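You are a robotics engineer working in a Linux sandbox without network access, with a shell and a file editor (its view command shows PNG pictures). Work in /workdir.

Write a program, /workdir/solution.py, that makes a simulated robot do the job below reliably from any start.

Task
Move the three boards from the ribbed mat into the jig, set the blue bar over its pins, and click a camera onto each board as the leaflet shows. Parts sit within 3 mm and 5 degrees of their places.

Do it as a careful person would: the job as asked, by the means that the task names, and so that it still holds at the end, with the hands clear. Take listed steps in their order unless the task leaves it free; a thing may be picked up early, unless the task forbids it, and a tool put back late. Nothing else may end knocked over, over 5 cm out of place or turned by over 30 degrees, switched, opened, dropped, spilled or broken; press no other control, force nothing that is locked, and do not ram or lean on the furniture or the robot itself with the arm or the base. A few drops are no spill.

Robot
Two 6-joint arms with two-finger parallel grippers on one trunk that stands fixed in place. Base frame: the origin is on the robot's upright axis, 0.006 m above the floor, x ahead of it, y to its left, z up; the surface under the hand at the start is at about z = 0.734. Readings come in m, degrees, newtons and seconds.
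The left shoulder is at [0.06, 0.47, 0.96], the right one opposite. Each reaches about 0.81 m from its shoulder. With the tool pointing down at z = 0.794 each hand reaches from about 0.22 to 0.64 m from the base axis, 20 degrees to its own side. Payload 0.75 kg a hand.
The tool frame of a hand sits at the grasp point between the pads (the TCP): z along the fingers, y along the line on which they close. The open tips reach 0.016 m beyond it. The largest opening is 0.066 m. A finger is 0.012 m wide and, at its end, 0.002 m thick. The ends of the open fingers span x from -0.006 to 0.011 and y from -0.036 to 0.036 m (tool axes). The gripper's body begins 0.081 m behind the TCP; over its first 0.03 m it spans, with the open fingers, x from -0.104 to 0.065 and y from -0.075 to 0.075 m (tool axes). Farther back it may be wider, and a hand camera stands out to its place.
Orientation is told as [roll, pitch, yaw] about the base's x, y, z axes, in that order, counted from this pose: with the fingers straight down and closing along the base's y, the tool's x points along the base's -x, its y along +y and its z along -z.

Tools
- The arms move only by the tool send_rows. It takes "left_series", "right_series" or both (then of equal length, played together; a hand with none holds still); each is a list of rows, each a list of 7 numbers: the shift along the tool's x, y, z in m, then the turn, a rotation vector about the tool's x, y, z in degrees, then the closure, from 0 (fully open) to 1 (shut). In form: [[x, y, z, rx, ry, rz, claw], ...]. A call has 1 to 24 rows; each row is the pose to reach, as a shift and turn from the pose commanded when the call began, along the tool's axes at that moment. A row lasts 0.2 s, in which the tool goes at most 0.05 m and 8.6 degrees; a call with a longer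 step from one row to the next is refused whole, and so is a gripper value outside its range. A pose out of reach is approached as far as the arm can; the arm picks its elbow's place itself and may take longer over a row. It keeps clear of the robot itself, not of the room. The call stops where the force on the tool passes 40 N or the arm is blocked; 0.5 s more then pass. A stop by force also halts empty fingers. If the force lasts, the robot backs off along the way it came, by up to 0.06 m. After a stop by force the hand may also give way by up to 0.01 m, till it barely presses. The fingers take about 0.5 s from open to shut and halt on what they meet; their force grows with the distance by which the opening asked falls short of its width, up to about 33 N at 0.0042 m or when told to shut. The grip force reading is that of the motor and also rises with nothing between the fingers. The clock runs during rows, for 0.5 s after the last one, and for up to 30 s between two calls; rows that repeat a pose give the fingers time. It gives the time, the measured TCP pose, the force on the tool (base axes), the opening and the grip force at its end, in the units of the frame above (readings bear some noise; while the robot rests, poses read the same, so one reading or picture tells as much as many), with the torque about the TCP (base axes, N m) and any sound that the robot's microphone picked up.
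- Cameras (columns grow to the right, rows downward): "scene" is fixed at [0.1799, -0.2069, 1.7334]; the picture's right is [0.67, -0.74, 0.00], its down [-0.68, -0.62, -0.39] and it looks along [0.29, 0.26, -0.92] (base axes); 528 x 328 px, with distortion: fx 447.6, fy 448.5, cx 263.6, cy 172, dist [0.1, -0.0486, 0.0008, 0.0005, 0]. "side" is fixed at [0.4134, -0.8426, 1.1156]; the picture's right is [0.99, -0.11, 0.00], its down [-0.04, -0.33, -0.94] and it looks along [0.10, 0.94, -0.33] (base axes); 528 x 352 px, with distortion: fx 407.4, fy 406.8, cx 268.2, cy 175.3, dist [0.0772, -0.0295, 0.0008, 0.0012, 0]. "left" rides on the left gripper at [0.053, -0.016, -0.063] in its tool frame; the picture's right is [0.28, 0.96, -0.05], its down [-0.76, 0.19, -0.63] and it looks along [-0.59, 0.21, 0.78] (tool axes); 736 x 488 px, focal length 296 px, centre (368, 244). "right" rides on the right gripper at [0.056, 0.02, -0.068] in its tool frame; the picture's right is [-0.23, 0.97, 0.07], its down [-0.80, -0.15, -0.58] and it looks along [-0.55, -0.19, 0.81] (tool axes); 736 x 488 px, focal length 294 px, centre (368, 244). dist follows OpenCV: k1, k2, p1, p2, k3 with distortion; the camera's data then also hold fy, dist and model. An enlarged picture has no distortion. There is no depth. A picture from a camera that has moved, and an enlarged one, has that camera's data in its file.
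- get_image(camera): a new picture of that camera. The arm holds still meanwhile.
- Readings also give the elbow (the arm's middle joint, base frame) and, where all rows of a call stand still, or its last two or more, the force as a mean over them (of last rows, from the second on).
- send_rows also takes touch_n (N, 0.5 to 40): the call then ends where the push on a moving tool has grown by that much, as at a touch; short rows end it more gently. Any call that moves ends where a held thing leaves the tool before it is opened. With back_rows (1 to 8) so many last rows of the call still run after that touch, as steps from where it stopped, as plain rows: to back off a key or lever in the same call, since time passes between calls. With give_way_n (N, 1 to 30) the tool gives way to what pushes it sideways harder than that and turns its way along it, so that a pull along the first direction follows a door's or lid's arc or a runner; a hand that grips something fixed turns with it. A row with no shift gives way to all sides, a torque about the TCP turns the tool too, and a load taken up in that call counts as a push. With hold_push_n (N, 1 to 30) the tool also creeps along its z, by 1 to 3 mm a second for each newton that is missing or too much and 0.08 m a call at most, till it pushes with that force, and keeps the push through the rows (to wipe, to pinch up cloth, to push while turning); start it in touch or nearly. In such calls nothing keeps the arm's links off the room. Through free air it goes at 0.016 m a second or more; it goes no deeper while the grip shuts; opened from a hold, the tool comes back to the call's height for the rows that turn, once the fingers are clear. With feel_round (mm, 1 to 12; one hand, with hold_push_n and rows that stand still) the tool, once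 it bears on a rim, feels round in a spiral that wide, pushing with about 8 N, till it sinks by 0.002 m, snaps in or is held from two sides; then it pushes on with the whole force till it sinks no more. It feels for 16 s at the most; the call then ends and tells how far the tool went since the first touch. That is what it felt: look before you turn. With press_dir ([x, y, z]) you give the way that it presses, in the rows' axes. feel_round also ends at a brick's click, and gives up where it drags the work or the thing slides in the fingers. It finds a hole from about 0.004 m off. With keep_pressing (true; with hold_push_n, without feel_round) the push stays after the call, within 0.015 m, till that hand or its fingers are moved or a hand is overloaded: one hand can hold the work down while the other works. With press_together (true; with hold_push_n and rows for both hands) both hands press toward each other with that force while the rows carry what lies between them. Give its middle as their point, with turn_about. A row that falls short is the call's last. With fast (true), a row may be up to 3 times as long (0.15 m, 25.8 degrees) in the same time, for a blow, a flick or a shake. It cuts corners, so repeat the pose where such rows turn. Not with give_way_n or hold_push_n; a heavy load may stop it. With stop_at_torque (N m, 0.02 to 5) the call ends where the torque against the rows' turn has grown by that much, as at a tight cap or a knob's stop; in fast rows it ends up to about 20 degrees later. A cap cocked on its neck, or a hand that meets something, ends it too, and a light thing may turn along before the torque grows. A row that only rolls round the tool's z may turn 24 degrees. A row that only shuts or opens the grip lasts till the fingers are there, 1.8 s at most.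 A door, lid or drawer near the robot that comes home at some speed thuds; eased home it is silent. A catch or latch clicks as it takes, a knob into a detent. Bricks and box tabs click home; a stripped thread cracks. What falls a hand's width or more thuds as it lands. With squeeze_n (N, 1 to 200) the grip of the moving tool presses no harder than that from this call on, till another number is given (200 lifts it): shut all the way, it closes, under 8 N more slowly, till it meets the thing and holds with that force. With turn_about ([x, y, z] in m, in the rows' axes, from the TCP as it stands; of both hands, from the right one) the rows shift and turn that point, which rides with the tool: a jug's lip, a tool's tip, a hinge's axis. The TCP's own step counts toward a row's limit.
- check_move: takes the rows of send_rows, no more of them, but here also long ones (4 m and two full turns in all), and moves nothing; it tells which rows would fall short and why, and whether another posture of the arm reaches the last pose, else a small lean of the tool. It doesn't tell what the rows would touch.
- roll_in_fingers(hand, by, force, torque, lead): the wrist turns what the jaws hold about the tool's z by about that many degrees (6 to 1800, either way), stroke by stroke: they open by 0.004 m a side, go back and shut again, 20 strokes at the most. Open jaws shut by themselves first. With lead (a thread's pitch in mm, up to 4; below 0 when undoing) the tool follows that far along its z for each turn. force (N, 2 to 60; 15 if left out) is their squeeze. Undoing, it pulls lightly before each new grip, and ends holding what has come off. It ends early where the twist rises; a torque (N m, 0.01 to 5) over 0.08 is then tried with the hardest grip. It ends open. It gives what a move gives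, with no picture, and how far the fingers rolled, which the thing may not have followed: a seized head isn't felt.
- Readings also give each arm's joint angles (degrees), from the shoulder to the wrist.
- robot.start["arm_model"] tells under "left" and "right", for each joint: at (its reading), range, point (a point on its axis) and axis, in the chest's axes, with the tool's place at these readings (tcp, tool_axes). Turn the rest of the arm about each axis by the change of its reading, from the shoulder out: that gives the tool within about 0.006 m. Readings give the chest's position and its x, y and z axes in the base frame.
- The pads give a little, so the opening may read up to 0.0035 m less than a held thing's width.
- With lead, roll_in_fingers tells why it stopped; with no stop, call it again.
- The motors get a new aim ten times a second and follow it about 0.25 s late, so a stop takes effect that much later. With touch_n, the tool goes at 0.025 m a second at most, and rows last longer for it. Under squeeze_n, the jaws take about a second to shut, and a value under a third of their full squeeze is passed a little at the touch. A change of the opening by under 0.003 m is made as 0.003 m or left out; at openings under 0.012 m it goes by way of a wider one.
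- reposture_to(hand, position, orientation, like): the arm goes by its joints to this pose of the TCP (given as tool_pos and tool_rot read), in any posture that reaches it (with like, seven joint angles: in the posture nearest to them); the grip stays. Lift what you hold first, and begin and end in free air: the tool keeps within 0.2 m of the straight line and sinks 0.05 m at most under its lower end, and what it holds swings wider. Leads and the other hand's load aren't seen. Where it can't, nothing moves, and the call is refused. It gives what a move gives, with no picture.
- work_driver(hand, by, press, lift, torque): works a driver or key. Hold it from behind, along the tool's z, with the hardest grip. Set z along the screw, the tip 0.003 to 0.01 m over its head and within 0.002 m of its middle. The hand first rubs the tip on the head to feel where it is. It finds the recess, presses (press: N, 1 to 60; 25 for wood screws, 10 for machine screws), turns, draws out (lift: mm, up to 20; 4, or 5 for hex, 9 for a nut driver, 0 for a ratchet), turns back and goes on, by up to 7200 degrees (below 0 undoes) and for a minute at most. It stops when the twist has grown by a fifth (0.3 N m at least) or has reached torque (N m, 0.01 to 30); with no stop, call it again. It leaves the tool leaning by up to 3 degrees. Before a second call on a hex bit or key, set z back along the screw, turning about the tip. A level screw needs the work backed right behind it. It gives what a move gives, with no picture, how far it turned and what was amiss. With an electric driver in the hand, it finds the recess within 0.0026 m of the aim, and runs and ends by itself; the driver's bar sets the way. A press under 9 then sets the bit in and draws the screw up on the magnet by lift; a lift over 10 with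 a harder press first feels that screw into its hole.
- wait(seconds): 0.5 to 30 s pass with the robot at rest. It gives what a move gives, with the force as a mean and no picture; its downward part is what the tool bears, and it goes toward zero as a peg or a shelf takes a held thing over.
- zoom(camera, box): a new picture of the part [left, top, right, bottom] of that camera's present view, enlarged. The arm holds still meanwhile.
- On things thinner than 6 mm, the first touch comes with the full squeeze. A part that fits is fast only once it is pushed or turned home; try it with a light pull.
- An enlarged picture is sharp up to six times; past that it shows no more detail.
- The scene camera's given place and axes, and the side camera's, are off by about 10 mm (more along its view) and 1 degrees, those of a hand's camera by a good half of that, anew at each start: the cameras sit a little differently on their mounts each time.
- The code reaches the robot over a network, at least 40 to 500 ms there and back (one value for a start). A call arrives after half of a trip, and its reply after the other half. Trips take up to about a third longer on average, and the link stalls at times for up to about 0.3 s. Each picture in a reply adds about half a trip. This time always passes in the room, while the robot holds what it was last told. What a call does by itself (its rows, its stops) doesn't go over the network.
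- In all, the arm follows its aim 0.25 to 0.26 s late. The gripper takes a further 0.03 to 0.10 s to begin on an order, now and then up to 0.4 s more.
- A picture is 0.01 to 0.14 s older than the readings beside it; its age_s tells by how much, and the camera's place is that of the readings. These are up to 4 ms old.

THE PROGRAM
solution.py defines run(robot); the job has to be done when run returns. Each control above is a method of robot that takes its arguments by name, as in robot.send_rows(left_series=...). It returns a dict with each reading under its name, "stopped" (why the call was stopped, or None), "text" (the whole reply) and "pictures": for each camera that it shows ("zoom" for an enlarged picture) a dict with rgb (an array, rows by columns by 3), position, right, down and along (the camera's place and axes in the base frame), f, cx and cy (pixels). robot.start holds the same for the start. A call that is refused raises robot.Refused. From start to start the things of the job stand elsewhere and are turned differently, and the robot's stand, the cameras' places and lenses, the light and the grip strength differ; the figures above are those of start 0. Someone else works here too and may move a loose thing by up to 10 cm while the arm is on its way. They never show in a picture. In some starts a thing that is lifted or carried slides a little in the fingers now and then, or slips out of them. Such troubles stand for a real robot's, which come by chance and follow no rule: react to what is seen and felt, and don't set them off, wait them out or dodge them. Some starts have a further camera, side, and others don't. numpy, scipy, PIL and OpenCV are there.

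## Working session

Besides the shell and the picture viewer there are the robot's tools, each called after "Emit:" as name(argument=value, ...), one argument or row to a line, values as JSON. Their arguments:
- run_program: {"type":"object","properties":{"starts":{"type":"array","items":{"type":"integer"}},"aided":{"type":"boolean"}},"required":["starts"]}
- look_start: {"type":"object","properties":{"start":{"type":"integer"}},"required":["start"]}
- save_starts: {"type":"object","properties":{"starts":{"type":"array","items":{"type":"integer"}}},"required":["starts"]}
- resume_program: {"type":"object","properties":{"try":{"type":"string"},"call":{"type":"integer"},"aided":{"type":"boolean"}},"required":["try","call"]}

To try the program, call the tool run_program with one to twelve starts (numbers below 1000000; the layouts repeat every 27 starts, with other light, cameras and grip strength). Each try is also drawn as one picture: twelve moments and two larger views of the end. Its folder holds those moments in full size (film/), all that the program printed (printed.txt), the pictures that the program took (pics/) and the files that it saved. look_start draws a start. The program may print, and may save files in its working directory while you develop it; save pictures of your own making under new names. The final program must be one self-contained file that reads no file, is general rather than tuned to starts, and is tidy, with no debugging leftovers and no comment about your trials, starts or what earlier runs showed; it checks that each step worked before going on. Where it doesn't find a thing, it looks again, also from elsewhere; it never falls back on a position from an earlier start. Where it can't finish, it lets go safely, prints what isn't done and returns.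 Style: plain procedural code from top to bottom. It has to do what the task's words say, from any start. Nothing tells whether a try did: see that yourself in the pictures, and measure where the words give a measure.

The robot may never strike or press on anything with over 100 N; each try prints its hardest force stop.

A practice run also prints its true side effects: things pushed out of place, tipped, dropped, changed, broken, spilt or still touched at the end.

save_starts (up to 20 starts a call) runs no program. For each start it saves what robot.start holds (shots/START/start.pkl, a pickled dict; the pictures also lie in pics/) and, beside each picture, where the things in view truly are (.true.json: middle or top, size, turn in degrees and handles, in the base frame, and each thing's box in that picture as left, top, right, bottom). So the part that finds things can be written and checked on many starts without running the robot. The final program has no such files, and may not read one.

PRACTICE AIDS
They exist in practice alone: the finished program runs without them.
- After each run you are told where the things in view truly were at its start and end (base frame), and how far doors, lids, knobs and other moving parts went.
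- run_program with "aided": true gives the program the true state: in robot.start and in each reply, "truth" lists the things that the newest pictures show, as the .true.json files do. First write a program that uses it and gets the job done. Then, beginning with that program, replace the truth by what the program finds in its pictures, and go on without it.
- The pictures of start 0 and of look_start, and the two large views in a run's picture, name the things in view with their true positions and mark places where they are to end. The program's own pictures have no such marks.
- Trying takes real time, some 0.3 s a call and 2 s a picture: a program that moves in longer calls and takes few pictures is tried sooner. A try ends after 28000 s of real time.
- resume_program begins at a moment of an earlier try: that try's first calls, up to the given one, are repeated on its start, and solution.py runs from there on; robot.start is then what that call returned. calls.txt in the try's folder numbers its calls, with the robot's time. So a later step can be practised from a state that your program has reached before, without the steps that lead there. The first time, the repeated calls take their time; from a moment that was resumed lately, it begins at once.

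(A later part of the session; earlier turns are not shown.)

```bash
cd /workdir && sed -n 1,480p job.py
```

```text
from mot import *

# ---------------------------------------------------------------- the things of the job
# Boxes are x0, x1, y0, y1, z0, z1 in the thing's own frame. A grip is the hand's pose in that frame.


def make_grips(point, leans, flips=(0, 180), headings=(0,)):
    """Grips across the thing's y axis, with the fingers' lowest corner at the point; all is then turned by each heading."""
    return np.array([pose(turn=(0, 0, heading)) @ pose(np.add(point, (corner, 0, abs(corner))), (0, -lean, 0)) @ pose(turn=(0, 0, flip)) @ DOWN
                     for lean, corner in zip(leans, 5 * np.sin(np.radians(leans))) for flip in flips for heading in headings])


def make_tilts(rolls, pitches=(0,), yaws=(0,)):
    return np.array([pose(turn=(0, 0, yaw)) @ pose(turn=(roll, pitch, 0)) for roll, pitch, yaw in product(rolls, pitches, yaws)])


def laying_out(*steps):
    """A lifted board's printer hangs from its hinge, so the board comes down nose up and backwards to lay it out."""
    return [pose((61 + ahead, 0, height), (0, -tilt, 0)) @ pose((-61, 0, 0)) for ahead, height, tilt in steps]


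BOARD = {"name": "board", "stages": [(BOARD_ROUGH, 1.5), (BOARD_FINE, .3)], "tops": (20, 45), "sway": 2, "proof": .6, "apart": 45, "field": 150,
         "boxes": [(-62, 61, -31, 31, -5.5, 4), (61, 130, -41, 41, -5.5, 35), (61, 100, -41, 41, -66, 0)], "foot": 6.3,
         "grips": np.vstack([make_grips((4, .45, -4.2), range(-15, 46, 5)), make_grips((4, .45, -4.2), (-35, -25), flips=(0,))]),
         "width": 61, "opening": WIDEST, "release": WIDEST, "squeeze": 200,
         "take_tilts": make_tilts((-2, 0, 2)), "put_tilts": make_tilts(range(-6, 7, 3)),
         "travel": 145, "way_in": laying_out((25, 62, 15), (0, 42, 8), (0, 24, 0)),
         "way_down": laying_out((70, 80, 15), (30, 52, 15), (0, 31, 0), (0, 15, 0)),
         "grip_stops": [(0, 1.5, 1)], "descent": (12, 7), "play": .6, "probing": 0, "seating": ((7, 2), (7, 4)), "proud": 1.2, "slack": (2, 2, 4.4)}
BAR = {"name": "bar", "stages": [(BAR_EDGES, 2), (BAR_EDGES, .6)], "tops": (17, 45), "sway": .05, "proof": .62, "apart": 100, "field": 200,
       "boxes": [(-152, 152, -8, 8, -15, 0)], "foot": 17,
       "grips": make_grips((-77, 0, -10), (0, 5, 10), flips=(180,), headings=(0, 180)),
       "width": 16, "opening": 36, "release": 36, "squeeze": 200,
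       "take_tilts": make_tilts(range(-15, 16, 5)), "put_tilts": make_tilts(range(-15, 16, 5)),
       "travel": 110, "way_in": [pose((0, 0, 54)), pose((0, 0, 40))], "way_down": [pose((0, 0, 20))],
       "grip_stops": [(0, 1.5, 1)], "descent": (32, 28), "play": .6, "probing": 4, "seating": ((5, 2), (5, 3), (5, 3)), "proud": 5, "slack": (12, 3, 1.5)}
FIRM_BAR = {**BAR, "grips": make_grips((-46, 0, -11), (0, 5, 10), flips=(180,), headings=(0, 180)), "grip_stops": [(0, 6, 7)]}
BAR_ON_SIDE = {**FIRM_BAR, "stages": [(BAR_SIDE_EDGES, 2), (BAR_SIDE_EDGES, .6)], "sway": 1, "width": 12,
               "righted": (FIRM_BAR, pose((0, 6, -8), (-90, 0, 0)))}
BAR_ON_BACK = {**FIRM_BAR, "stages": [(BAR_BACK_EDGES, 2), (BAR_BACK_EDGES, .6)], "sway": 1,
               "righted": (BAR_ON_SIDE, pose((0, 8, -6), (-90, 0, 0)))}
CAMERA = {"name": "camera", "stages": [(MODULE_EDGES, .5), (MODULE_EDGES, .2)], "tops": (9, 28, 47), "sway": 2, "proof": .68, "apart": 25, "field": 70,
          "boxes": [(-17.4, -13.5, -8.1, 3.1, -.3, .9), (-13.5, -4, -3.1, 3.1, -.3, .4), (-4.2, 4.2, -4.2, 4.2, -.3, 4.5)], "foot": .3,
          "grips": make_grips((0, 0, 1.2), range(-30, 46, 5)),
          "width": 8.3, "opening": 17, "release": 15, "squeeze": 32,
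          "take_tilts": make_tilts((-4, 0, 4), (-5, 0, 5), range(-15, 16, 5)),
          "put_tilts": np.vstack([make_tilts(np.linspace(-4.5, 4.5, 7), (-8, -4, 0, 4), (-1, 0, 1)), make_tilts(range(-14, 15, 2), (-8, -4, 0))]),
          "travel": 95, "way_in": [pose((0, 0, 28)), pose((0, 0, 14))], "way_down": [pose((0, 0, 18))],
          "grip_stops": [(0, 1.5, 1)], "descent": (7,), "play": .8, "probing": 0, "seating": ((2, 0),), "proud": 2.4, "slack": (1.2, 1.2, 1.9)}
CAMERA_ON_BOARD = {**CAMERA, "grips": make_grips((0, 0, 1.4), range(-30, 46, 5)), "opening": 13, "release": 11.5,
                   "grip_stops": [(6, .6, 1.5), (0, 1.5, 1)]}
JIG = {"name": "jig", "stages": [(JIG_EDGES, 3), (JIG_EDGES, .6)], "posts": JIG_POSTS, "covers": [], "tops": (8,), "sway": 2, "proof": .6, "apart": 100,
       "boxes": [(-106, 106, -156, 156, -8, 21), (-86, -70, 134, 150, 0, 44), (-86, -70, -150, -134, 0, 44)]}
REST = {"name": "module rest", "stages": [(REST_EDGES, 2), (REST_EDGES, .7)], "tops": (15,), "sway": 2, "proof": .82, "apart": 100,
        "boxes": [(-48, 48, -52, 52, -15, 0)]}
ON_FLEX = pose((-8.9, 0, .4)) @ make_grips((0, 0, 0), (40, 45, 50), flips=(180,), headings=range(-30, 31, 15))
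IN_SLOT = [pose((-30, y, 16)) for y in SLOTS]
ON_PINS = [pose((-77.8, 0, 32), (0, 0, turn)) for turn in (90, -90)]
ON_BOARD = pose((46.77, -5.02, 1.35))
PLATFORM = (np.eye(4), (-500, 205, -800, 800, 0, 845))
BEHIND_JIG = (160, 600, -900, 900, 0, 300)
MAT_UNDER_BOARD = (-80, 80, -50, 50, -20, -6)
SAMPLE_BOARD = (-95, 69, -38, 46, -8, 5)
BENCH_POINTS = [(490, 230), (500, -100), (340, -150), (500, -340), (350, 90), (500, 80), (430, 380), (380, -380), (600, 330), (600, -420)]
DOUBTS = [(0, 0, 0, 0), (12, -10, 0, 0), (12, 10, 0, 0), (30, 0, 5, 0), (30, 0, -5, 0), (30, 0, 0, 5), (30, 0, 0, -5)]
TRAVEL_HEIGHT = 100
TRIES = 30


def corners_of(box):
    return np.array(list(product(box[:2], box[2:4], box[4:])))


def offset_between(a, b):
    """Distance and angle between two poses."""
    return norm((a - b)[:3, 3]), norm(turn_of(inv(a) @ b))


def postures(kind):
    return (BAR, BAR_ON_SIDE, BAR_ON_BACK) if kind["name"] == "bar" else (kind,)


def things_of(cell, kind):
    return [thing for thing in cell["things"] if thing["kind"]["name"] == kind["name"]]


# ---------------------------------------------------------------- planning


def obstacles(cell, but=None):
    return cell["fixed"] + [(thing["place"], box) for thing in cell["things"] if thing is not but for box in thing["kind"]["boxes"]]


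def clearance(places, points, blocks):
    """For each of the places, how near the points that ride on it come to any block."""
    room = np.full(len(places), 100.0)
    for frame, (x0, x1, y0, y1, _, top) in blocks:
        relative = inv(frame) @ places
        x, y, z = np.swapaxes(relative[:, :3, :3] @ points.T + relative[:, :3, 3:], 0, 1)
        room = np.minimum(room, np.max([x0 - x, x - x1, y0 - y, y - y1, z - top], axis=0).min(1))
    return room


def hand_points(opening):
    body = [(x, side * y, -depth) for side in (1, -1)
            for x, y, depth in (*product((28, -28), (15, 30, 45, 60, 75), [80]), (-106, 25, 111), (-85, 25, 118), (56, 28, 72), (66, 28, 88))]
    corners = np.vstack([finger_corners(opening, side, (25, 36, 47, 58, 69)) for side in (1, -1)])
    return np.vstack([body, corners, (corners[::2] + corners[1::2]) / 2])


def outline_points(kind):
    return np.array([(x, y, box[4]) for box in kind["boxes"] for x in np.linspace(*box[:2], 7) for y in np.linspace(*box[2:4], 3)])


def backed_off(hands, height):
    """Hand poses that much higher: the first 30 mm straight up, the rest half way back along the fingers."""
    hands = np.array(hands)
    slant = np.maximum(np.asarray(height) - 30, 0)[..., None] / 2
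    hands[..., :2, 3] += slant * hands[..., :2, 2] / hands[..., 2:3, 2]
    hands[..., 2, 3] += height
    return hands


def aloft(cell, hands, height=TRAVEL_HEIGHT):
    return backed_off(hands, np.maximum(cell["bench"] + height - hands[..., 2, 3], 0))


def strain(cell, side, thing, places, grips, way=()):
    """Grows as taking the thing, or putting it by that way, brings the hand near the arm's limits or other things."""
    kind = thing["kind"]
    stations = [places @ step @ grips for step in (*way[:1], np.eye(4))]
    reach = np.min([spare_reach(side, hands) for hands in stations + [aloft(cell, stations[0], kind["travel"])]], axis=0)
    room = np.min([clearance(hands, hand_points(kind["opening"]), obstacles(cell, thing)) for hands in stations], axis=0)
    return np.exp(np.minimum((12 - reach) / 5, 20)) + np.exp(np.minimum((8 - room) / 4, 20))


def awkwardness(grips):
    """Fingers that stand upright hold best, and a camera that looks straight down sees best."""
    lean, slant = np.degrees(np.arccos(np.clip(-grips[:, 2, :3] @ [[0, -.6], [0, 0], [1, .8]], -1, 1))).T
    return (lean / 40) ** 2 + (slant / 42) ** 4


def eased(cell, side, thing, place, grips, way=()):
    """For each grip, the least strain with the thing at the place, and the slight tilt that gives it."""
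    tilts = thing["kind"]["put_tilts" if way else "take_tilts"]
    costs = np.array([norm(turn_of(tilt) / (3, 6, 2 if way else 6)) ** 2 + strain(cell, side, thing, place @ tilt, grips, way) for tilt in tilts])
    return costs.min(0), tilts[costs.argmin(0)]


def winding(side, hands):
    """The turn of the wrist's last joint, scaled so that a change of it counts as a cost."""
    return joints_for(side, hands.reshape(-1, 4, 4))[:, 5] / 200


def free_spots(cell, thing):
    """Some thousand places on the bare bench for the thing, and how cramped each is."""
    kind = thing["kind"]
    turns = np.array([pose((0, 0, cell["bench"] + kind["foot"]), (0, 0, yaw)) for yaw in range(0, 360, 10)])
    spots = np.vstack([pose((x, y, 0)) @ turns for x in range(250, 480, 10) for y in range(-300, 301, 15)])
    blocks = [block for block in obstacles(cell, thing) if block is not cell["floor"]]
    room = np.min([clearance(spots @ pose((ahead, 0, 0)), outline_points(kind) * (1, 1, 0) - (0, 0, 50), blocks)
                   for ahead in (0, kind["way_down"][0][0, 3] * 0.6)], axis=0)
    free = np.random.default_rng(0).permutation(np.flatnonzero(room >= min(0, room.max())))[:4000]
    elbow_room = clearance(spots[free] @ DOWN, hand_points(WIDEST), [PLATFORM])
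    return spots[free], np.exp((30 - room[free]) / 8) + 4 * np.exp(-elbow_room / 35)


def plan(cell, thing, seats):
    """The best arm and grip for moving the thing, and its seat; or a free spot, if it has to be taken anew there."""
    kind = thing["kind"]
    if "grip" in thing:
        grips, takes = np.array([thing["grip"], *kind["grips"]]), {(thing["side"], 0): 0}
    else:
        grips = kind["grips"]
        takes = {(side, i): cost for side in SHOULDERS
                 for i, cost in enumerate(awkwardness(grips) + eased(cell, side, thing, thing["place"], grips)[0])}
    if "righted" in kind:
        side, i = min(takes, key=takes.get)
        return {"cost": takes[side, i], "side": side, "grip": grips[i]}
    puts, ways = [], []
    for side, seat in product(SHOULDERS, seats):
        goal = cell["jig"]["place"] @ seat
        wound = winding(side, goal @ grips)
        carrying = abs(wound - winding(side, thing["place"] @ grips)) + 6 * thing.get("misses", 0)
        for i, cost in enumerate(awkwardness(grips) + eased(cell, side, thing, goal, grips, kind["way_in"])[0]):
            puts.append((cost, side, i, wound[i]))
            ways.append({"cost": takes.get((side, i), np.inf) + carrying[i] + cost, "side": side, "grip": grips[i], "seat": seat})
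    relay_cost = 4 + 4 * thing.get("relays", 0) + 4 * ("grip" in thing)
    if min(way["cost"] for way in ways) > min(takes.values()) + min(puts)[0] + relay_cost:
        spots, cramped = free_spots(cell, thing)
        onward = np.min([cost + strain(cell, side, thing, spots, grips[i]) + abs(wound - winding(side, spots @ grips[i]))
                         for cost, side, i, wound in sorted(puts)[:5]], axis=0)
        for side, i in sorted(takes, key=takes.get)[:8]:
            carrying = abs(winding(side, spots @ grips[i]) - winding(side, thing["place"] @ grips[i]))
            costs = takes[side, i] + carrying + strain(cell, side, thing, spots, grips[i], kind["way_down"]) + cramped + onward
            ways.append({"cost": relay_cost + costs.min(), "side": side, "grip": grips[i], "spot": spots[costs.argmin()]})
    return min(ways, key=lambda way: way["cost"])


# ---------------------------------------------------------------- moving about


def travel(cell, arm, goal, height=TRAVEL_HEIGHT, load=()):
    """Takes the hand to the goal at travel height, turning it round in the open if need be."""
    side = arm["side"]
    if arm["hand"][2, 3] < cell["bench"] + height - 15:
        withdraw(cell, arm, height)
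    start, routes = arm["hand"], []
    for spin in (0, 1, -1):
        routes.append(direct := between(start, goal, 30, spin))
        for skip in (0, len(direct) // 4):
            turning = np.array(direct[skip:len(direct) - skip])
            turning[:, :2, 3] = 390, 0.6 * SHOULDERS[side][1]
            routes.append([*between(start, turning[0], 30), *turning[1:], *between(turning[-1], goal, 30)])
    points = np.vstack([hand_points(arm["width"]), *load])

    def merit(route):
        hands = np.array([start, *route])
        jump = abs(np.diff(joints_for(side, hands), axis=0)).max()
        return min(10, spare_reach(side, hands[1:]).min(), clearance(hands[1:], points, cell["fixed"]).min(), 40 - jump) - len(route) / 20

    drive(arm, joints_for(side, np.array(max(routes, key=merit))), 45)


def withdraw(cell, arm, height):
    glide(arm, raised(arm["hand"], 30), aloft(cell, arm["hand"], max(height, arm["hand"][2, 3] + 31 - cell["bench"])))


def park(cell, arm):
    place = pose((300, 1.1 * SHOULDERS[arm["side"]][1], 950)) @ DOWN
    if offset_between(arm["hand"], place)[0] > 30:
        travel(cell, arm, place)


def use(cell, side):
    """The arm of that side, with the other one out of its way."""
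    park(cell, cell["arms"][OTHER[side]])
    return cell["arms"][side]


def lower(arm, distance, step):
    """Lowers the hand till it bears on something; tells whether it does."""
    start = arm["hand"]
    while start[2, 3] - arm["hand"][2, 3] < distance:
        height = arm["hand"][2, 3]
        nudge(arm, raised(start, height - start[2, 3] - step), free=False)
        if height - arm["hand"][2, 3] < step / 2:
            return True
    return False


# ---------------------------------------------------------------- looking


def hide_thing(view, thing):
    for box in thing["kind"]["boxes"]:
        hide(view, apply(thing["place"], corners_of(box)))


def sight(arm, kind, guesses, reach, twist, cover=None):
    """Looks closely for a thing near the guesses; gives its pose and how well it was made out."""
    edges = kind["stages"][-1][0]
    margins = np.max(reach) * corners_of((-1, 1, -1, 1, 0))
    view = arm["view"] = look(arm, apply(guesses[0], np.vstack([edges[:, :3] + margin for margin in margins])))
    if cover:
        hide_thing(view, cover)
    return home_in(view, kind, guesses, reach, twist)


def locate(arm, thing, reach, twist=4, cover=None, guesses=()):
    """Brings the thing's place up to date; the wider the reach, the more its height and tilt are in doubt too."""
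    doubts = [pose((0, 0, height), (roll, pitch, 0)) for least, height, roll, pitch in DOUBTS if np.max(reach) >= least]
    place, share = sight(arm, thing["kind"], guesses or thing["place"] @ doubts, reach, twist, cover)
    if share < thing["kind"]["proof"] - 0.2:
        raise Mishap(f"the {thing['kind']['name']} was not seen where it was expected")
    thing["place"] = place


def crosswise_edges(arm, thing):
    """Which of the thing's crosswise edges show in the last picture; only they tell where it lies lengthwise."""
    edges = thing["kind"]["stages"][-1][0]
    return match_edges(arm["view"], edges[abs(edges[:, 4]) > 0.7], thing["place"], 0.5)[3]


def on_sample_card(view, board):
    return fit([(view, SAMPLE_CARD_EDGES)], board, (8, 6, 4, 3, 2))[1] > 0.65


def discover(cell, arm, view, kind, guesses, count):
    """Adds the things of the kind that lie at the guesses, each checked in an enlarged picture, till that many are known."""
    shape, grain = kind["stages"][0]
    reach = (45, 10) if kind["name"] == "bar" else 5 * grain
    for guess in guesses:
        known = things_of(cell, kind)
        place, share = best_of(fit([(view, shape)], guess @ pose(turn=(0, 0, turn)), grain * np.array([6, 4, 3, 2, 1.4, 1]),
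                                   (40, 40, 20, 2 * kind["sway"], 4, 15)) for turn in (0, 90))
        taken = any(offset_between(thing["place"], place)[0] < max(kind["apart"], 45 * ("seat" in thing)) for thing in known)
        if len(known) >= count or share < 0.6 or taken or abs(place - guess)[2, 3] > 45:
            continue
        sightings = []
        for posture in postures(kind):
            seen, share = sight(arm, posture, [place, place @ pose(turn=(0, 0, 180))], reach, 5)
            new = all(offset_between(thing["place"], seen)[0] > 15 for thing in known)
            if kind["name"] == "board" and on_sample_card(view, seen):
                cell["fixed"].append((seen, SAMPLE_BOARD))
            elif share > kind["proof"] and new and abs(seen - guess)[2, 3] < 45:
                sightings.append(({"kind": posture, "place": seen}, (share - 0.6) * len(posture["stages"][-1][0])))
        if sightings:
            cell["things"].append(best_of(sightings)[0])


def overlook(cell, side, point, height):
    """Brings the hand to where its camera looks down on the point between the fingers."""
    arm = use(cell, side)
    x, y = point - SHOULDERS[side][:2]
    out = np.clip(np.hypot(x, y) - 0.25 * height, 260, 560 - 0.2 * height)
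    open_to(arm, WIDEST)
    travel(cell, arm, pose((*SHOULDERS[side][:2], cell["bench"] + height), (0, 0, np.degrees(np.arctan2(y, x))))
           @ pose((out, arm["mount"][1, 3] * height / 120, 0)) @ DOWN)
    return arm


def survey(cell, wanted, points, reach, side=None):
    """Looks round one point after another till the wanted number of each kind is known; tells whether it is."""
    for point in np.array(points):
        if all(len(things_of(cell, kind)) >= count for kind, count in wanted):
            break
        arm = overlook(cell, side or ("left" if point[1] > 0 else "right"), point, min(reach + 80, 280))
        centre = pose((*point, cell["bench"]))
        view = look(arm, apply(centre, corners_of((-reach - 15, reach + 15) * 2 + (0, 15))))
        for kind, count in wanted:
            for top, posture in product(kind["tops"] if "jig" in cell else kind["tops"][:1], postures(kind)):
                if len(things_of(cell, kind)) < count:
                    shape, grain = posture["stages"][0]
                    guesses = scan(view, shape, raised(centre, top), reach, 180, grain * (1 + (reach > 150) / 2), 2 * count)
                    discover(cell, arm, view, posture, guesses, count)
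            if kind["name"] == "board" and "jig" in cell:
                discover(cell, arm, view, kind, tumbled_boards(view, cell["bench"]), count)
    return all(len(things_of(cell, kind)) >= count for kind, count in wanted)


def search(cell, kind, count, place, side=None):
    """Looks for that many further things of the kind at the place and all round it; gives those found."""
    known = len(things_of(cell, kind))
    points = [place[:2, 3] + 1.3 * kind["field"] * np.array(step) for step in sorted(product((0, -1, 1), repeat=2), key=norm)]
    survey(cell, [(kind, known + count)], points, kind["field"], side)
    return things_of(cell, kind)[known:]


# ---------------------------------------------------------------- handling


def plumb(arm, place, grip):
    """The hand's goal for that pose on a level place. The wrist's tilt is read some degrees wrong, so the way is turned back by as much."""
    askew = np.clip(np.degrees(np.cross(place[:3, 2], (0, 0, 1))), -6, 6)
    way = (place @ grip - arm["hand"])[:3, 3]
    return pose(apply(pose(turn=askew), way) - way) @ place @ grip


def close_in(arm, goal, play, height_play):
    """Nudges the hand till it stands at the goal; it isn't lifted for a trifle, as the shoulder jerks when it turns back."""
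    sunk = 0
    for tries in range(10):
        nudge(arm, raised(goal, sunk))
        *aside, above = (arm["hand"] - goal)[:3, 3]
        if norm(aside) < play * 1.1 ** tries and abs(above) < height_play + tries / 4:
            return
        if above > 8:
            break
        sunk = above if -height_play < above < 0 else 0
    raise Mishap("the hand did not get to its goal")


def touch(arm, goal):
    """Sets the hand down on what lies under it at the goal."""
    for _ in range(5):
        close_in(arm, raised(goal, 5), 0.7, 2)
        nudge(arm, raised(goal, -1.5), free=False)
        if offset_between(arm["hand"], goal)[0] < 1.4:
            return
    raise Mishap("the fingers did not land where they should")


def approach(cell, arm, thing, grip):
    """Brings the open hand to just above its grip on the thing, looking at the thing anew at each stop."""
    open_to(arm, WIDEST)
    travel(cell, arm, aloft(cell, thing["place"] @ backed_off(grip, 70)))
    locate(arm, thing, 32, 10)
    glide(arm, plumb(arm, thing["place"], backed_off(grip, 40)))
    locate(arm, thing, 8)
    open_to(arm, thing["kind"]["opening"])
    glide(arm, plumb(arm, thing["place"], raised(grip, 16)))
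    locate(arm, thing, 4)
    close_in(arm, plumb(arm, thing["place"], raised(grip, 10)), 1.5, 3)
    locate(arm, thing, 2, 2)
    found = crosswise_edges(arm, thing)
    if found.sum() < 0.4 * len(found) - 1:
        raise Mishap(f"the end of the {thing['kind']['name']} was not seen where it was expected")


def grasp(cell, arm, thing, grip):
    tilt = eased(cell, arm["side"], thing, thing["place"], grip[None])[1][0]
    approach(cell, arm, thing, tilt @ grip)
    before = thing["place"]
    for height, *play in thing["kind"]["grip_stops"]:
        close_in(arm, plumb(arm, thing["place"], raised(tilt @ grip, height)), *play)
        locate(arm, thing, 3)
    if (inv(before) @ thing["place"])[2, 2] < 0.998:
        raise Mishap(f"a finger has tipped the {thing['kind']['name']}")
    set_opening(arm, 0, squeeze_n=thing["kind"]["squeeze"])
    thing.update(grip=inv(thing["place"]) @ arm["hand"], side=arm["side"])
    check_hold(arm, thing)


def holds(arm, thing):
    return abs(arm["width"] - thing["kind"]["width"] + 1) < 3.5


def squared(grip):
    """The grip once the fingers have centred the thing and turned it square to themselves."""
    held = inv(grip)
    return inv(pose(held[:3, 3] * (1, 0, 1), np.degrees(np.cross(held[:3, 1], (0, np.sign(held[1, 1]), 0)))) @ pose(turn=turn_of(held)))


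def check_hold(arm, thing):
    """Measures how the thing has slid or turned between the fingers, as far as they don't hide it."""
    if not holds(arm, thing):
        raise Mishap(f"the {thing['kind']['name']} is not in the fingers")
    edges, along = thing["kind"]["stages"][-1][0], thing["grip"][0, 3]
    for _ in range(2):
        guesses = [arm["hand"] @ pose(turn=(0, turn, 0)) @ inv(squared(thing["grip"])) for turn in sorted(range(-28, 29, 7), key=abs)]
        thing["place"] = guesses[0]
        if count_shown(blank_view(arm), guesses[0], edges) >= 45:
            locate(arm, thing, (5, 1.2), 2, guesses=guesses)
            if crosswise_edges(arm, thing).sum() < 6:
                thing["place"] = thing["place"] @ pose(((inv(thing["place"]) @ arm["hand"])[0, 3] - along, 0, 0))
        thing["grip"] = inv(thing["place"]) @ arm["hand"]
        if offset_between(guesses[0], thing["place"])[1] < 5:
            break


def turn_over(cell, arm, bar):
    """Gives a fallen bar a quarter turn in the air, where the other hand takes it from above."""
    taker, (kind, turn) = cell["arms"][OTHER[arm["side"]]], bar["kind"]["righted"]
    giving = inv(turn) @ bar["grip"]
    grip = next(grip for grip in kind["grips"] if grip[0, 3] * giving[0, 3] < 0)
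    meeting = pose((400, 0, cell["bench"] + 170), (0, 0, 90 + 90 * np.sign(giving[1, 2] * SHOULDERS[arm["side"]][1])))
    carry(cell, arm, bar, meeting @ inv(turn))
    check_hold(arm, bar)
    held = dict(bar)
    bar.update(kind=kind, place=bar["place"] @ turn)
    try:
        grasp(cell, taker, bar, grip)
    except Mishap:
        bar.update(held)
        set_opening(taker, WIDEST)
        glide(taker, raised(taker["hand"], 70))
        raise
    set_opening(arm, kind["release"])
    glide(arm, arm["hand"] @ pose((0, 0, -70)))


def carry(cell, arm, thing, goal):
    kind, grip = thing["kind"], thing["grip"]
    travel(cell, arm, aloft(cell, goal @ grip, kind["travel"]), kind["travel"], [apply(inv(grip), outline_points(kind))])


def slip_out(arm, camera):
    """Draws the loosened fingers back from beside a snapped camera. They may jam there, so they keep bearing on its board."""
    step = pose(camera["place"][:3, :3] @ (-5, 0, -3))
    for _ in range(6):
        if (inv(camera["place"]) @ arm["hand"])[0, 3] > -4 or arm["width"] > camera["kind"]["release"] + 0.4:
            send(arm, [step @ arm["aim"]] * 4)


def let_go(arm, thing):
    bear_down(arm, 2 * snapped(arm))
    thing.update(place=arm["hand"] @ inv(thing.pop("grip")), misses=0)
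    (loosen if thing["kind"] is CAMERA_ON_BOARD else set_opening)(arm, thing["kind"]["release"])
    if snapped(arm):
```

```bash
cd /workdir && sed -n 476,810p job.py
```

```text
def let_go(arm, thing):
    bear_down(arm, 2 * snapped(arm))
    thing.update(place=arm["hand"] @ inv(thing.pop("grip")), misses=0)
    (loosen if thing["kind"] is CAMERA_ON_BOARD else set_opening)(arm, thing["kind"]["release"])
    if snapped(arm):
        slip_out(arm, thing)
    glide(arm, raised(arm["hand"], 30))


def set_down(cell, arm, thing, spot):
    way = thing["kind"]["way_down"]
    carry(cell, arm, thing, spot @ way[0])
    glide(arm, *(spot @ step @ thing["grip"] for step in way))
    if not lower(arm, 40, 5):
        raise Mishap("the bench was not felt")
    let_go(arm, thing)
    thing["relays"] = thing.get("relays", 0) + 1


def snapped(arm):
    """Tells whether a plug was heard to snap in, and not to pop out again."""
    return arm["heard"].rfind("snap") > arm["heard"].rfind("pop")


def seat_offset(arm, thing, jig, seat, reach):
    """How the thing lies to its seat, both seen from where the hand stands."""
    if "grip" in thing:
        check_hold(arm, thing)
    else:
        locate(arm, thing, reach)
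    locate(arm, jig, reach, 2 + reach / 5, thing)
    return inv(jig["place"] @ seat) @ thing["place"]


def on_seat(cell, arm, thing, seat, askew=5):
    """Tells whether the thing is seen to lie on its seat by itself, turned by less than askew."""
    thing["place"] = cell["jig"]["place"] @ seat
    set_opening(arm, WIDEST)
    try:
        offset = seat_offset(arm, thing, cell["jig"], seat, 16)
    except Mishap:
        return False
    aside = offset[:2, 3] / np.maximum(thing["kind"]["slack"][:2], 2.5)
    return norm(aside) < 1 and offset[2, 3] < min(thing["kind"]["proud"] + 0.8, 3) and norm(turn_of(offset)) < askew


def check_seat(cell, arm, thing, *arguments):
    if not on_seat(cell, arm, thing, *arguments):
        raise Mishap(f"the {thing['kind']['name']} is not seen on its seat")


def sink(arm, goal):
    """Lowers the hand toward the goal as far as it gets, in steps so short that it hardly veers where it is held up."""
    gap = np.inf
    while gap > 11 and (arm["hand"] - goal)[2, 3] < gap - 4:
        gap = (arm["hand"] - goal)[2, 3]
        nudge(arm, raised(goal, gap - 8 if gap > 11 else 0), free=False)


def press_home(arm, thing, jig, seat, aim, vigour):
    """Presses the held thing down at the aim; tells whether it is seen to touch its seat."""
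    kind, hand = thing["kind"], plumb(arm, jig["place"], raised(aim, -0.5) @ thing["grip"])
    for force, radius in kind["seating"]:
        sink(arm, hand)
        bear_down(arm, vigour * force)
        if radius:
            rattle(arm, vigour * radius)
        offset = seat_offset(arm, thing, jig, seat, 3)
        ends = apply(offset, corners_of(kind["boxes"][0]) * (.8, .8, 0))[:, 2].reshape(2, -1).min(1) / kind["proud"]
        *aside, turned = np.divide([*offset[:2, 3], yaw_of(offset)], kind["slack"])
        if snapped(arm) or min(ends) < 1 and max(ends) < 3 and max(norm(aside), abs(turned)) < vigour:
            return True
    return False


def click(arm, forces):
    """Presses harder and harder till a camera's plug is heard to snap in."""
    for force in forces:
        if not snapped(arm):
            bear_down(arm, force)


def tamp(cell, arm, camera):
    """Presses a camera that lies on its socket home with the shut fingers, from where the arm can press best."""
    grip = ON_FLEX[np.argmin(strain(cell, arm["side"], camera, camera["place"], ON_FLEX))]
    approach(cell, arm, camera, raised(grip, 4))
    set_opening(arm, 0)
    touch(arm, plumb(arm, camera["place"], grip))
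    click(arm, (5, 10, 15, 20, 26, 32))
    bear_down(arm, 0)
    glide(arm, raised(arm["hand"], 30))
    if not snapped(arm):
        raise Mishap("the camera did not snap in")


def tilted_seat(cell, thing, seat):
    """The seat, tilted where that brings it within the arm's reach."""
    return seat @ eased(cell, thing["side"], thing, cell["jig"]["place"] @ seat, thing["grip"][None], thing["kind"]["way_in"])[1][0]


def lookout(cell, arm, thing, place):
    """Where to carry the thing, near the place, so that it and the fingers leave much of the jig in view."""
    jig, view = cell["jig"], blank_view(arm)
    hide_thing(view, thing)
    shifts, shown = np.array(list(product((0, -40, -80), range(-80, 81, 40), [0]))), []
    hands = aloft(cell, np.array([pose(shift) @ place @ thing["grip"] for shift in shifts]), thing["kind"]["travel"])
    for camera in hands @ arm["mount"]:
        edges = shape_from(apply(inv(jig["place"]), camera[:3, 3]), jig["kind"]["stages"][0][0], jig["kind"])
        shown.append(count_shown({**view, "pose": camera}, jig["place"], edges))
    merits = np.minimum(shown, 300) - norm(shifts, axis=1) / 2 + 10 * np.minimum(spare_reach(arm["side"], hands), 5)
    return pose(shifts[np.argsort(-merits)[2 * thing.get("misses", 0) % 7]]) @ place


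def bring_over(cell, arm, thing, seat):
    """Carries the held thing to just above its seat, or only lifts it if it all but lies there; gives the seat as the hand can reach it."""
    kind, jig = thing["kind"], cell["jig"]
    if offset_between(jig["place"] @ seat, thing["place"])[0] < 35:
        offset, under_bar = seat_offset(arm, thing, jig, seat, 32), "covers" in kind
        if under_bar or norm(offset[:3, 3]) < 9 and norm(turn_of(offset)) < 25:
            goal, height = tilted_seat(cell, thing, seat), kind["descent"][0] + 3
            glide(arm, raised(arm["hand"], max(height - offset[2, 3], 0)), plumb(arm, jig["place"], raised(goal, height) @ thing["grip"]))
            seat_offset(arm, thing, jig, seat, 8)
            return goal
    carry(cell, arm, thing, lookout(cell, arm, thing, jig["place"] @ tilted_seat(cell, thing, seat) @ kind["way_in"][0]))
    seat_offset(arm, thing, jig, seat, 32 + 10 * thing.get("misses", 0))
    goal = tilted_seat(cell, thing, seat)
    carry(cell, arm, thing, jig["place"] @ goal @ kind["way_in"][0])
    for steps, reach in (kind["way_in"][:1], 14), (kind["way_in"][1:], 8):
        glide(arm, *(plumb(arm, jig["place"], goal @ step @ thing["grip"]) for step in steps))
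        seat_offset(arm, thing, jig, seat, reach)
    return goal


def hover(arm, thing, jig, seat, goal):
    """Brings the held thing to just above the goal, guided by the hand's camera."""
    kind = thing["kind"]
    for height in kind["descent"]:
        close_in(arm, plumb(arm, jig["place"], raised(goal, height) @ thing["grip"]), kind["play"] + (height - kind["descent"][-1]) / 5, 2)
        seat_offset(arm, thing, jig, seat, 2)


def ease_off(arm, thing):
    bear_down(arm, 0)
    glide(arm, raised(arm["hand"], thing["kind"]["descent"][0]))


def land(arm, thing, jig, seat, goal):
    """Sets the held thing on its seat; each time that it misses or sticks, with more vigour and, for the bar, shifted lengthwise."""
    for vigour, probe in (1, 0), (1.2, 1), (1.4, -1), (1.6, 2):
        aim = goal @ pose((probe * thing["kind"]["probing"] * thing["grip"][0, 0], 0, 0))
        hover(arm, thing, jig, seat, aim)
        if press_home(arm, thing, jig, seat, aim, vigour):
            return
        ease_off(arm, thing)
    raise Mishap(f"the {thing['kind']['name']} does not go home")


def set_in(cell, arm, thing, seat):
    land(arm, thing, cell["jig"], seat, bring_over(cell, arm, thing, seat))
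    let_go(arm, thing)
    check_seat(cell, arm, thing, seat)


def click_on(cell, arm, camera, seat):
    """Presses the held camera into its socket. Where the fingers can't do that, they lay it there and press it from above."""
    jig, goal = cell["jig"], bring_over(cell, arm, camera, seat)
    camera["kind"] = CAMERA_ON_BOARD
    if abs(roll := turn_of(goal)[0]) < 5:
        land(arm, camera, jig, seat, goal)
        click(arm, (8, 13, 18))
        if not snapped(arm):
            ease_off(arm, camera)
            seat_offset(arm, camera, jig, seat, 4)
    if not snapped(arm):
        hover(arm, camera, jig, seat, goal)
        hand = plumb(arm, jig["place"], pose((0, -roll / 24, 1)) @ goal @ camera["grip"])
        close_in(arm, raised(hand, 3.5), 0.6, 0.6)
        nudge(arm, hand, free=False)
    let_go(arm, camera)
    if not snapped(arm):
        check_seat(cell, arm, camera, seat, 3)
        tamp(cell, arm, camera)


def deliver(cell, arm, thing, way):
    """Takes the held thing along the planned way; tells whether that has put it on its seat."""
    if "seat" in way:
        (click_on if thing["kind"]["name"] == "camera" else set_in)(cell, arm, thing, way["seat"])
    elif "spot" in way:
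        set_down(cell, arm, thing, way["spot"])
    else:
        turn_over(cell, arm, thing)
    return "seat" in way


def recover(cell, arm, thing):
    """Gets the hand clear after a mishap and looks for the thing if it is lost; gives a list of what there is to go on with."""
    kind = thing["kind"]
    if "grip" in thing and (snapped(arm) or arm["stops"] > 1 or not holds(arm, thing)):
        let_go(arm, thing)
    withdraw(cell, arm, kind["travel"])
    take_aim(arm)
    if "grip" in thing:
        thing.update(place=arm["hand"] @ inv(thing["grip"]), misses=thing.get("misses", 0) + 1)
    if "grip" in thing or snapped(arm):
        return [thing]
    cell["things"] = [other for other in cell["things"] if other is not thing]
    return search(cell, kind, 1, thing["place"], arm["side"])


def bring(cell, kind, seats, chosen=()):
    """Brings the handiest thing of the kind to one of the seats, by way of the bench if no one grip suits both ends; gives that thing."""
    upset = False
    for _ in range(TRIES):
        try:
            if upset:
                chosen = recover(cell, arm, thing)
                if snapped(arm):
                    break
            things, upset = chosen or [thing for thing in things_of(cell, kind) if "seat" not in thing], False
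            if not things:
                survey(cell, [(kind, len(things_of(cell, kind)) + 1)], BENCH_POINTS, 2 * kind["field"])
                continue
            way, thing = min(((plan(cell, thing, seats), thing) for thing in things), key=lambda pair: pair[0]["cost"])
            arm, upset = use(cell, way["side"]), True
            arm["heard"] = ""
            if way["cost"] > 1e5:
                raise Mishap(f"the {kind['name']} is out of reach")
            if "grip" not in thing:
                grasp(cell, arm, thing, way["grip"])
            seated = deliver(cell, arm, thing, way)
            chosen, upset = [thing], False
            if seated:
                break
        except Mishap as mishap:
            print("Trying again, as", mishap)
    else:
        raise Mishap(f"no {kind['name']} could be put in its place")
    thing["seat"] = way.get("seat", seats[0])
    return thing


def settled(jig, thing):
    """The thing, with the very place where it was seen to lie as its seat."""
    seen = inv(jig["place"]) @ thing["place"]
    thing["seat"] = pose((*seen[:2, 3], thing["seat"][2, 3]), (0, 0, yaw_of(seen)))
    return thing


def loaded_jig(boards, bars, detailed):
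    """The jig with its seated things, which hide some of its edges and add their own; fine ones only of the detailed boards."""
    edges = [JIG_EDGES] + [moved(BOARD_ROUGH, board["seat"]) for board in boards]
    return {**JIG, "covers": [(thing["seat"], box) for thing in boards + bars for box in thing["kind"]["boxes"]],
            "stages": [(np.vstack(edges + [moved(BAR_EDGES[::3], bar["seat"]) for bar in bars]), 2),
                       (np.vstack(edges + [moved(BOARD_FINE, board["seat"]) for board in detailed]), .6)]}


# ---------------------------------------------------------------- the job


def set_up(cell):
    for arm in cell["arms"].values():
        take_aim(arm)
        park(cell, arm)
    for side, arm in cell["arms"].items():
        if not calibrate(arm) and not any(calibrate(overlook(cell, side, point, 200)) for point in np.array(BENCH_POINTS[:5])):
            raise Mishap(f"the {side} fingers were not made out")
    needed = [(BOARD, 3), (JIG, 1), (BAR, 1)]
    survey(cell, needed + [(REST, 1)], BENCH_POINTS, 300)
    if not survey(cell, needed, BENCH_POINTS, 150):
        raise Mishap("not all things were found")
    cell["jig"] = things_of(cell, JIG)[0]
    cell["bench"] = np.mean([thing["place"][2, 3] - thing["kind"]["tops"][0] for thing in cell["things"]])
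    cell["floor"] = (np.eye(4), (-2000, 2000, -2000, 2000, 0, cell["bench"]))
    cell["fixed"] += [cell["floor"], (cell["jig"]["place"], BEHIND_JIG)]
    cell["fixed"] += [(pose((ahead, 0, 0)) @ board["place"], MAT_UNDER_BOARD) for board in things_of(cell, BOARD) for ahead in (0, 60)]


def work(cell, undone):
    jig, boards = cell["jig"], []
    for number, seat in enumerate(IN_SLOT, 1):
        boards.append(settled(jig, bring(cell, BOARD, [seat])))
        jig["kind"] = loaded_jig(boards, [], boards)
        undone.remove(f"board {number}")
    bar = settled(jig, bring(cell, BAR, ON_PINS))
    undone.remove("the bar")
    for rest in things_of(cell, REST):
        search(cell, CAMERA, 4, rest["place"])
    for number, board in enumerate(boards, 1):
        jig["kind"] = loaded_jig(boards, [bar], [board])
        board["kind"] = {**BOARD, "covers": [(inv(board["seat"]) @ bar["seat"], BAR["boxes"][0])]}
        camera = bring(cell, CAMERA, [board["seat"] @ ON_BOARD])
        arm = cell["arms"][camera["side"]]
        if not on_seat(cell, arm, board, board["seat"]):
            undone += [f"board {number}", "the bar"]
            arm = cell["arms"][bring(cell, BOARD, [board["seat"]], [board])["side"]]
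            undone.remove(f"board {number}")
        if on_seat(cell, arm, camera, camera["seat"]):
            undone.remove(f"camera {number}")
        if "the bar" in undone:
            jig["kind"] = loaded_jig(boards, [], boards)
            if not on_seat(cell, overlook(cell, arm["side"], bar["place"][:2, 3], 200), bar, bar["seat"]):
                bar = settled(jig, bring(cell, BAR, ON_PINS, [bar]))
            undone.remove("the bar")


def clear_hands(cell):
    """Puts down what is still held and takes both hands out of the way."""
    for thing in cell["things"]:
        if "grip" in thing:
            spots, cramped = free_spots(cell, thing)
            costs = cramped + strain(cell, thing["side"], thing, spots, thing["grip"], thing["kind"]["way_down"])
            set_down(cell, cell["arms"][thing["side"]], thing, spots[costs.argmin()])
    for arm in cell["arms"].values():
        park(cell, arm)


def run(robot):
    cell = {"arms": {side: make_arm(robot, side) for side in SHOULDERS}, "things": [], "bench": 740.0, "fixed": [PLATFORM]}
    undone = ["board 1", "board 2", "board 3", "the bar", "camera 1", "camera 2", "camera 3"]
    try:
        set_up(cell)
        work(cell, undone)
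    except Mishap as mishap:
        print("Giving up, as", mishap)
    try:
        clear_hands(cell)
    except Mishap as mishap:
        print("The hands are not clear, as", mishap)
    print("Not done: " + ", ".join(undone) if undone else "Done.")
```

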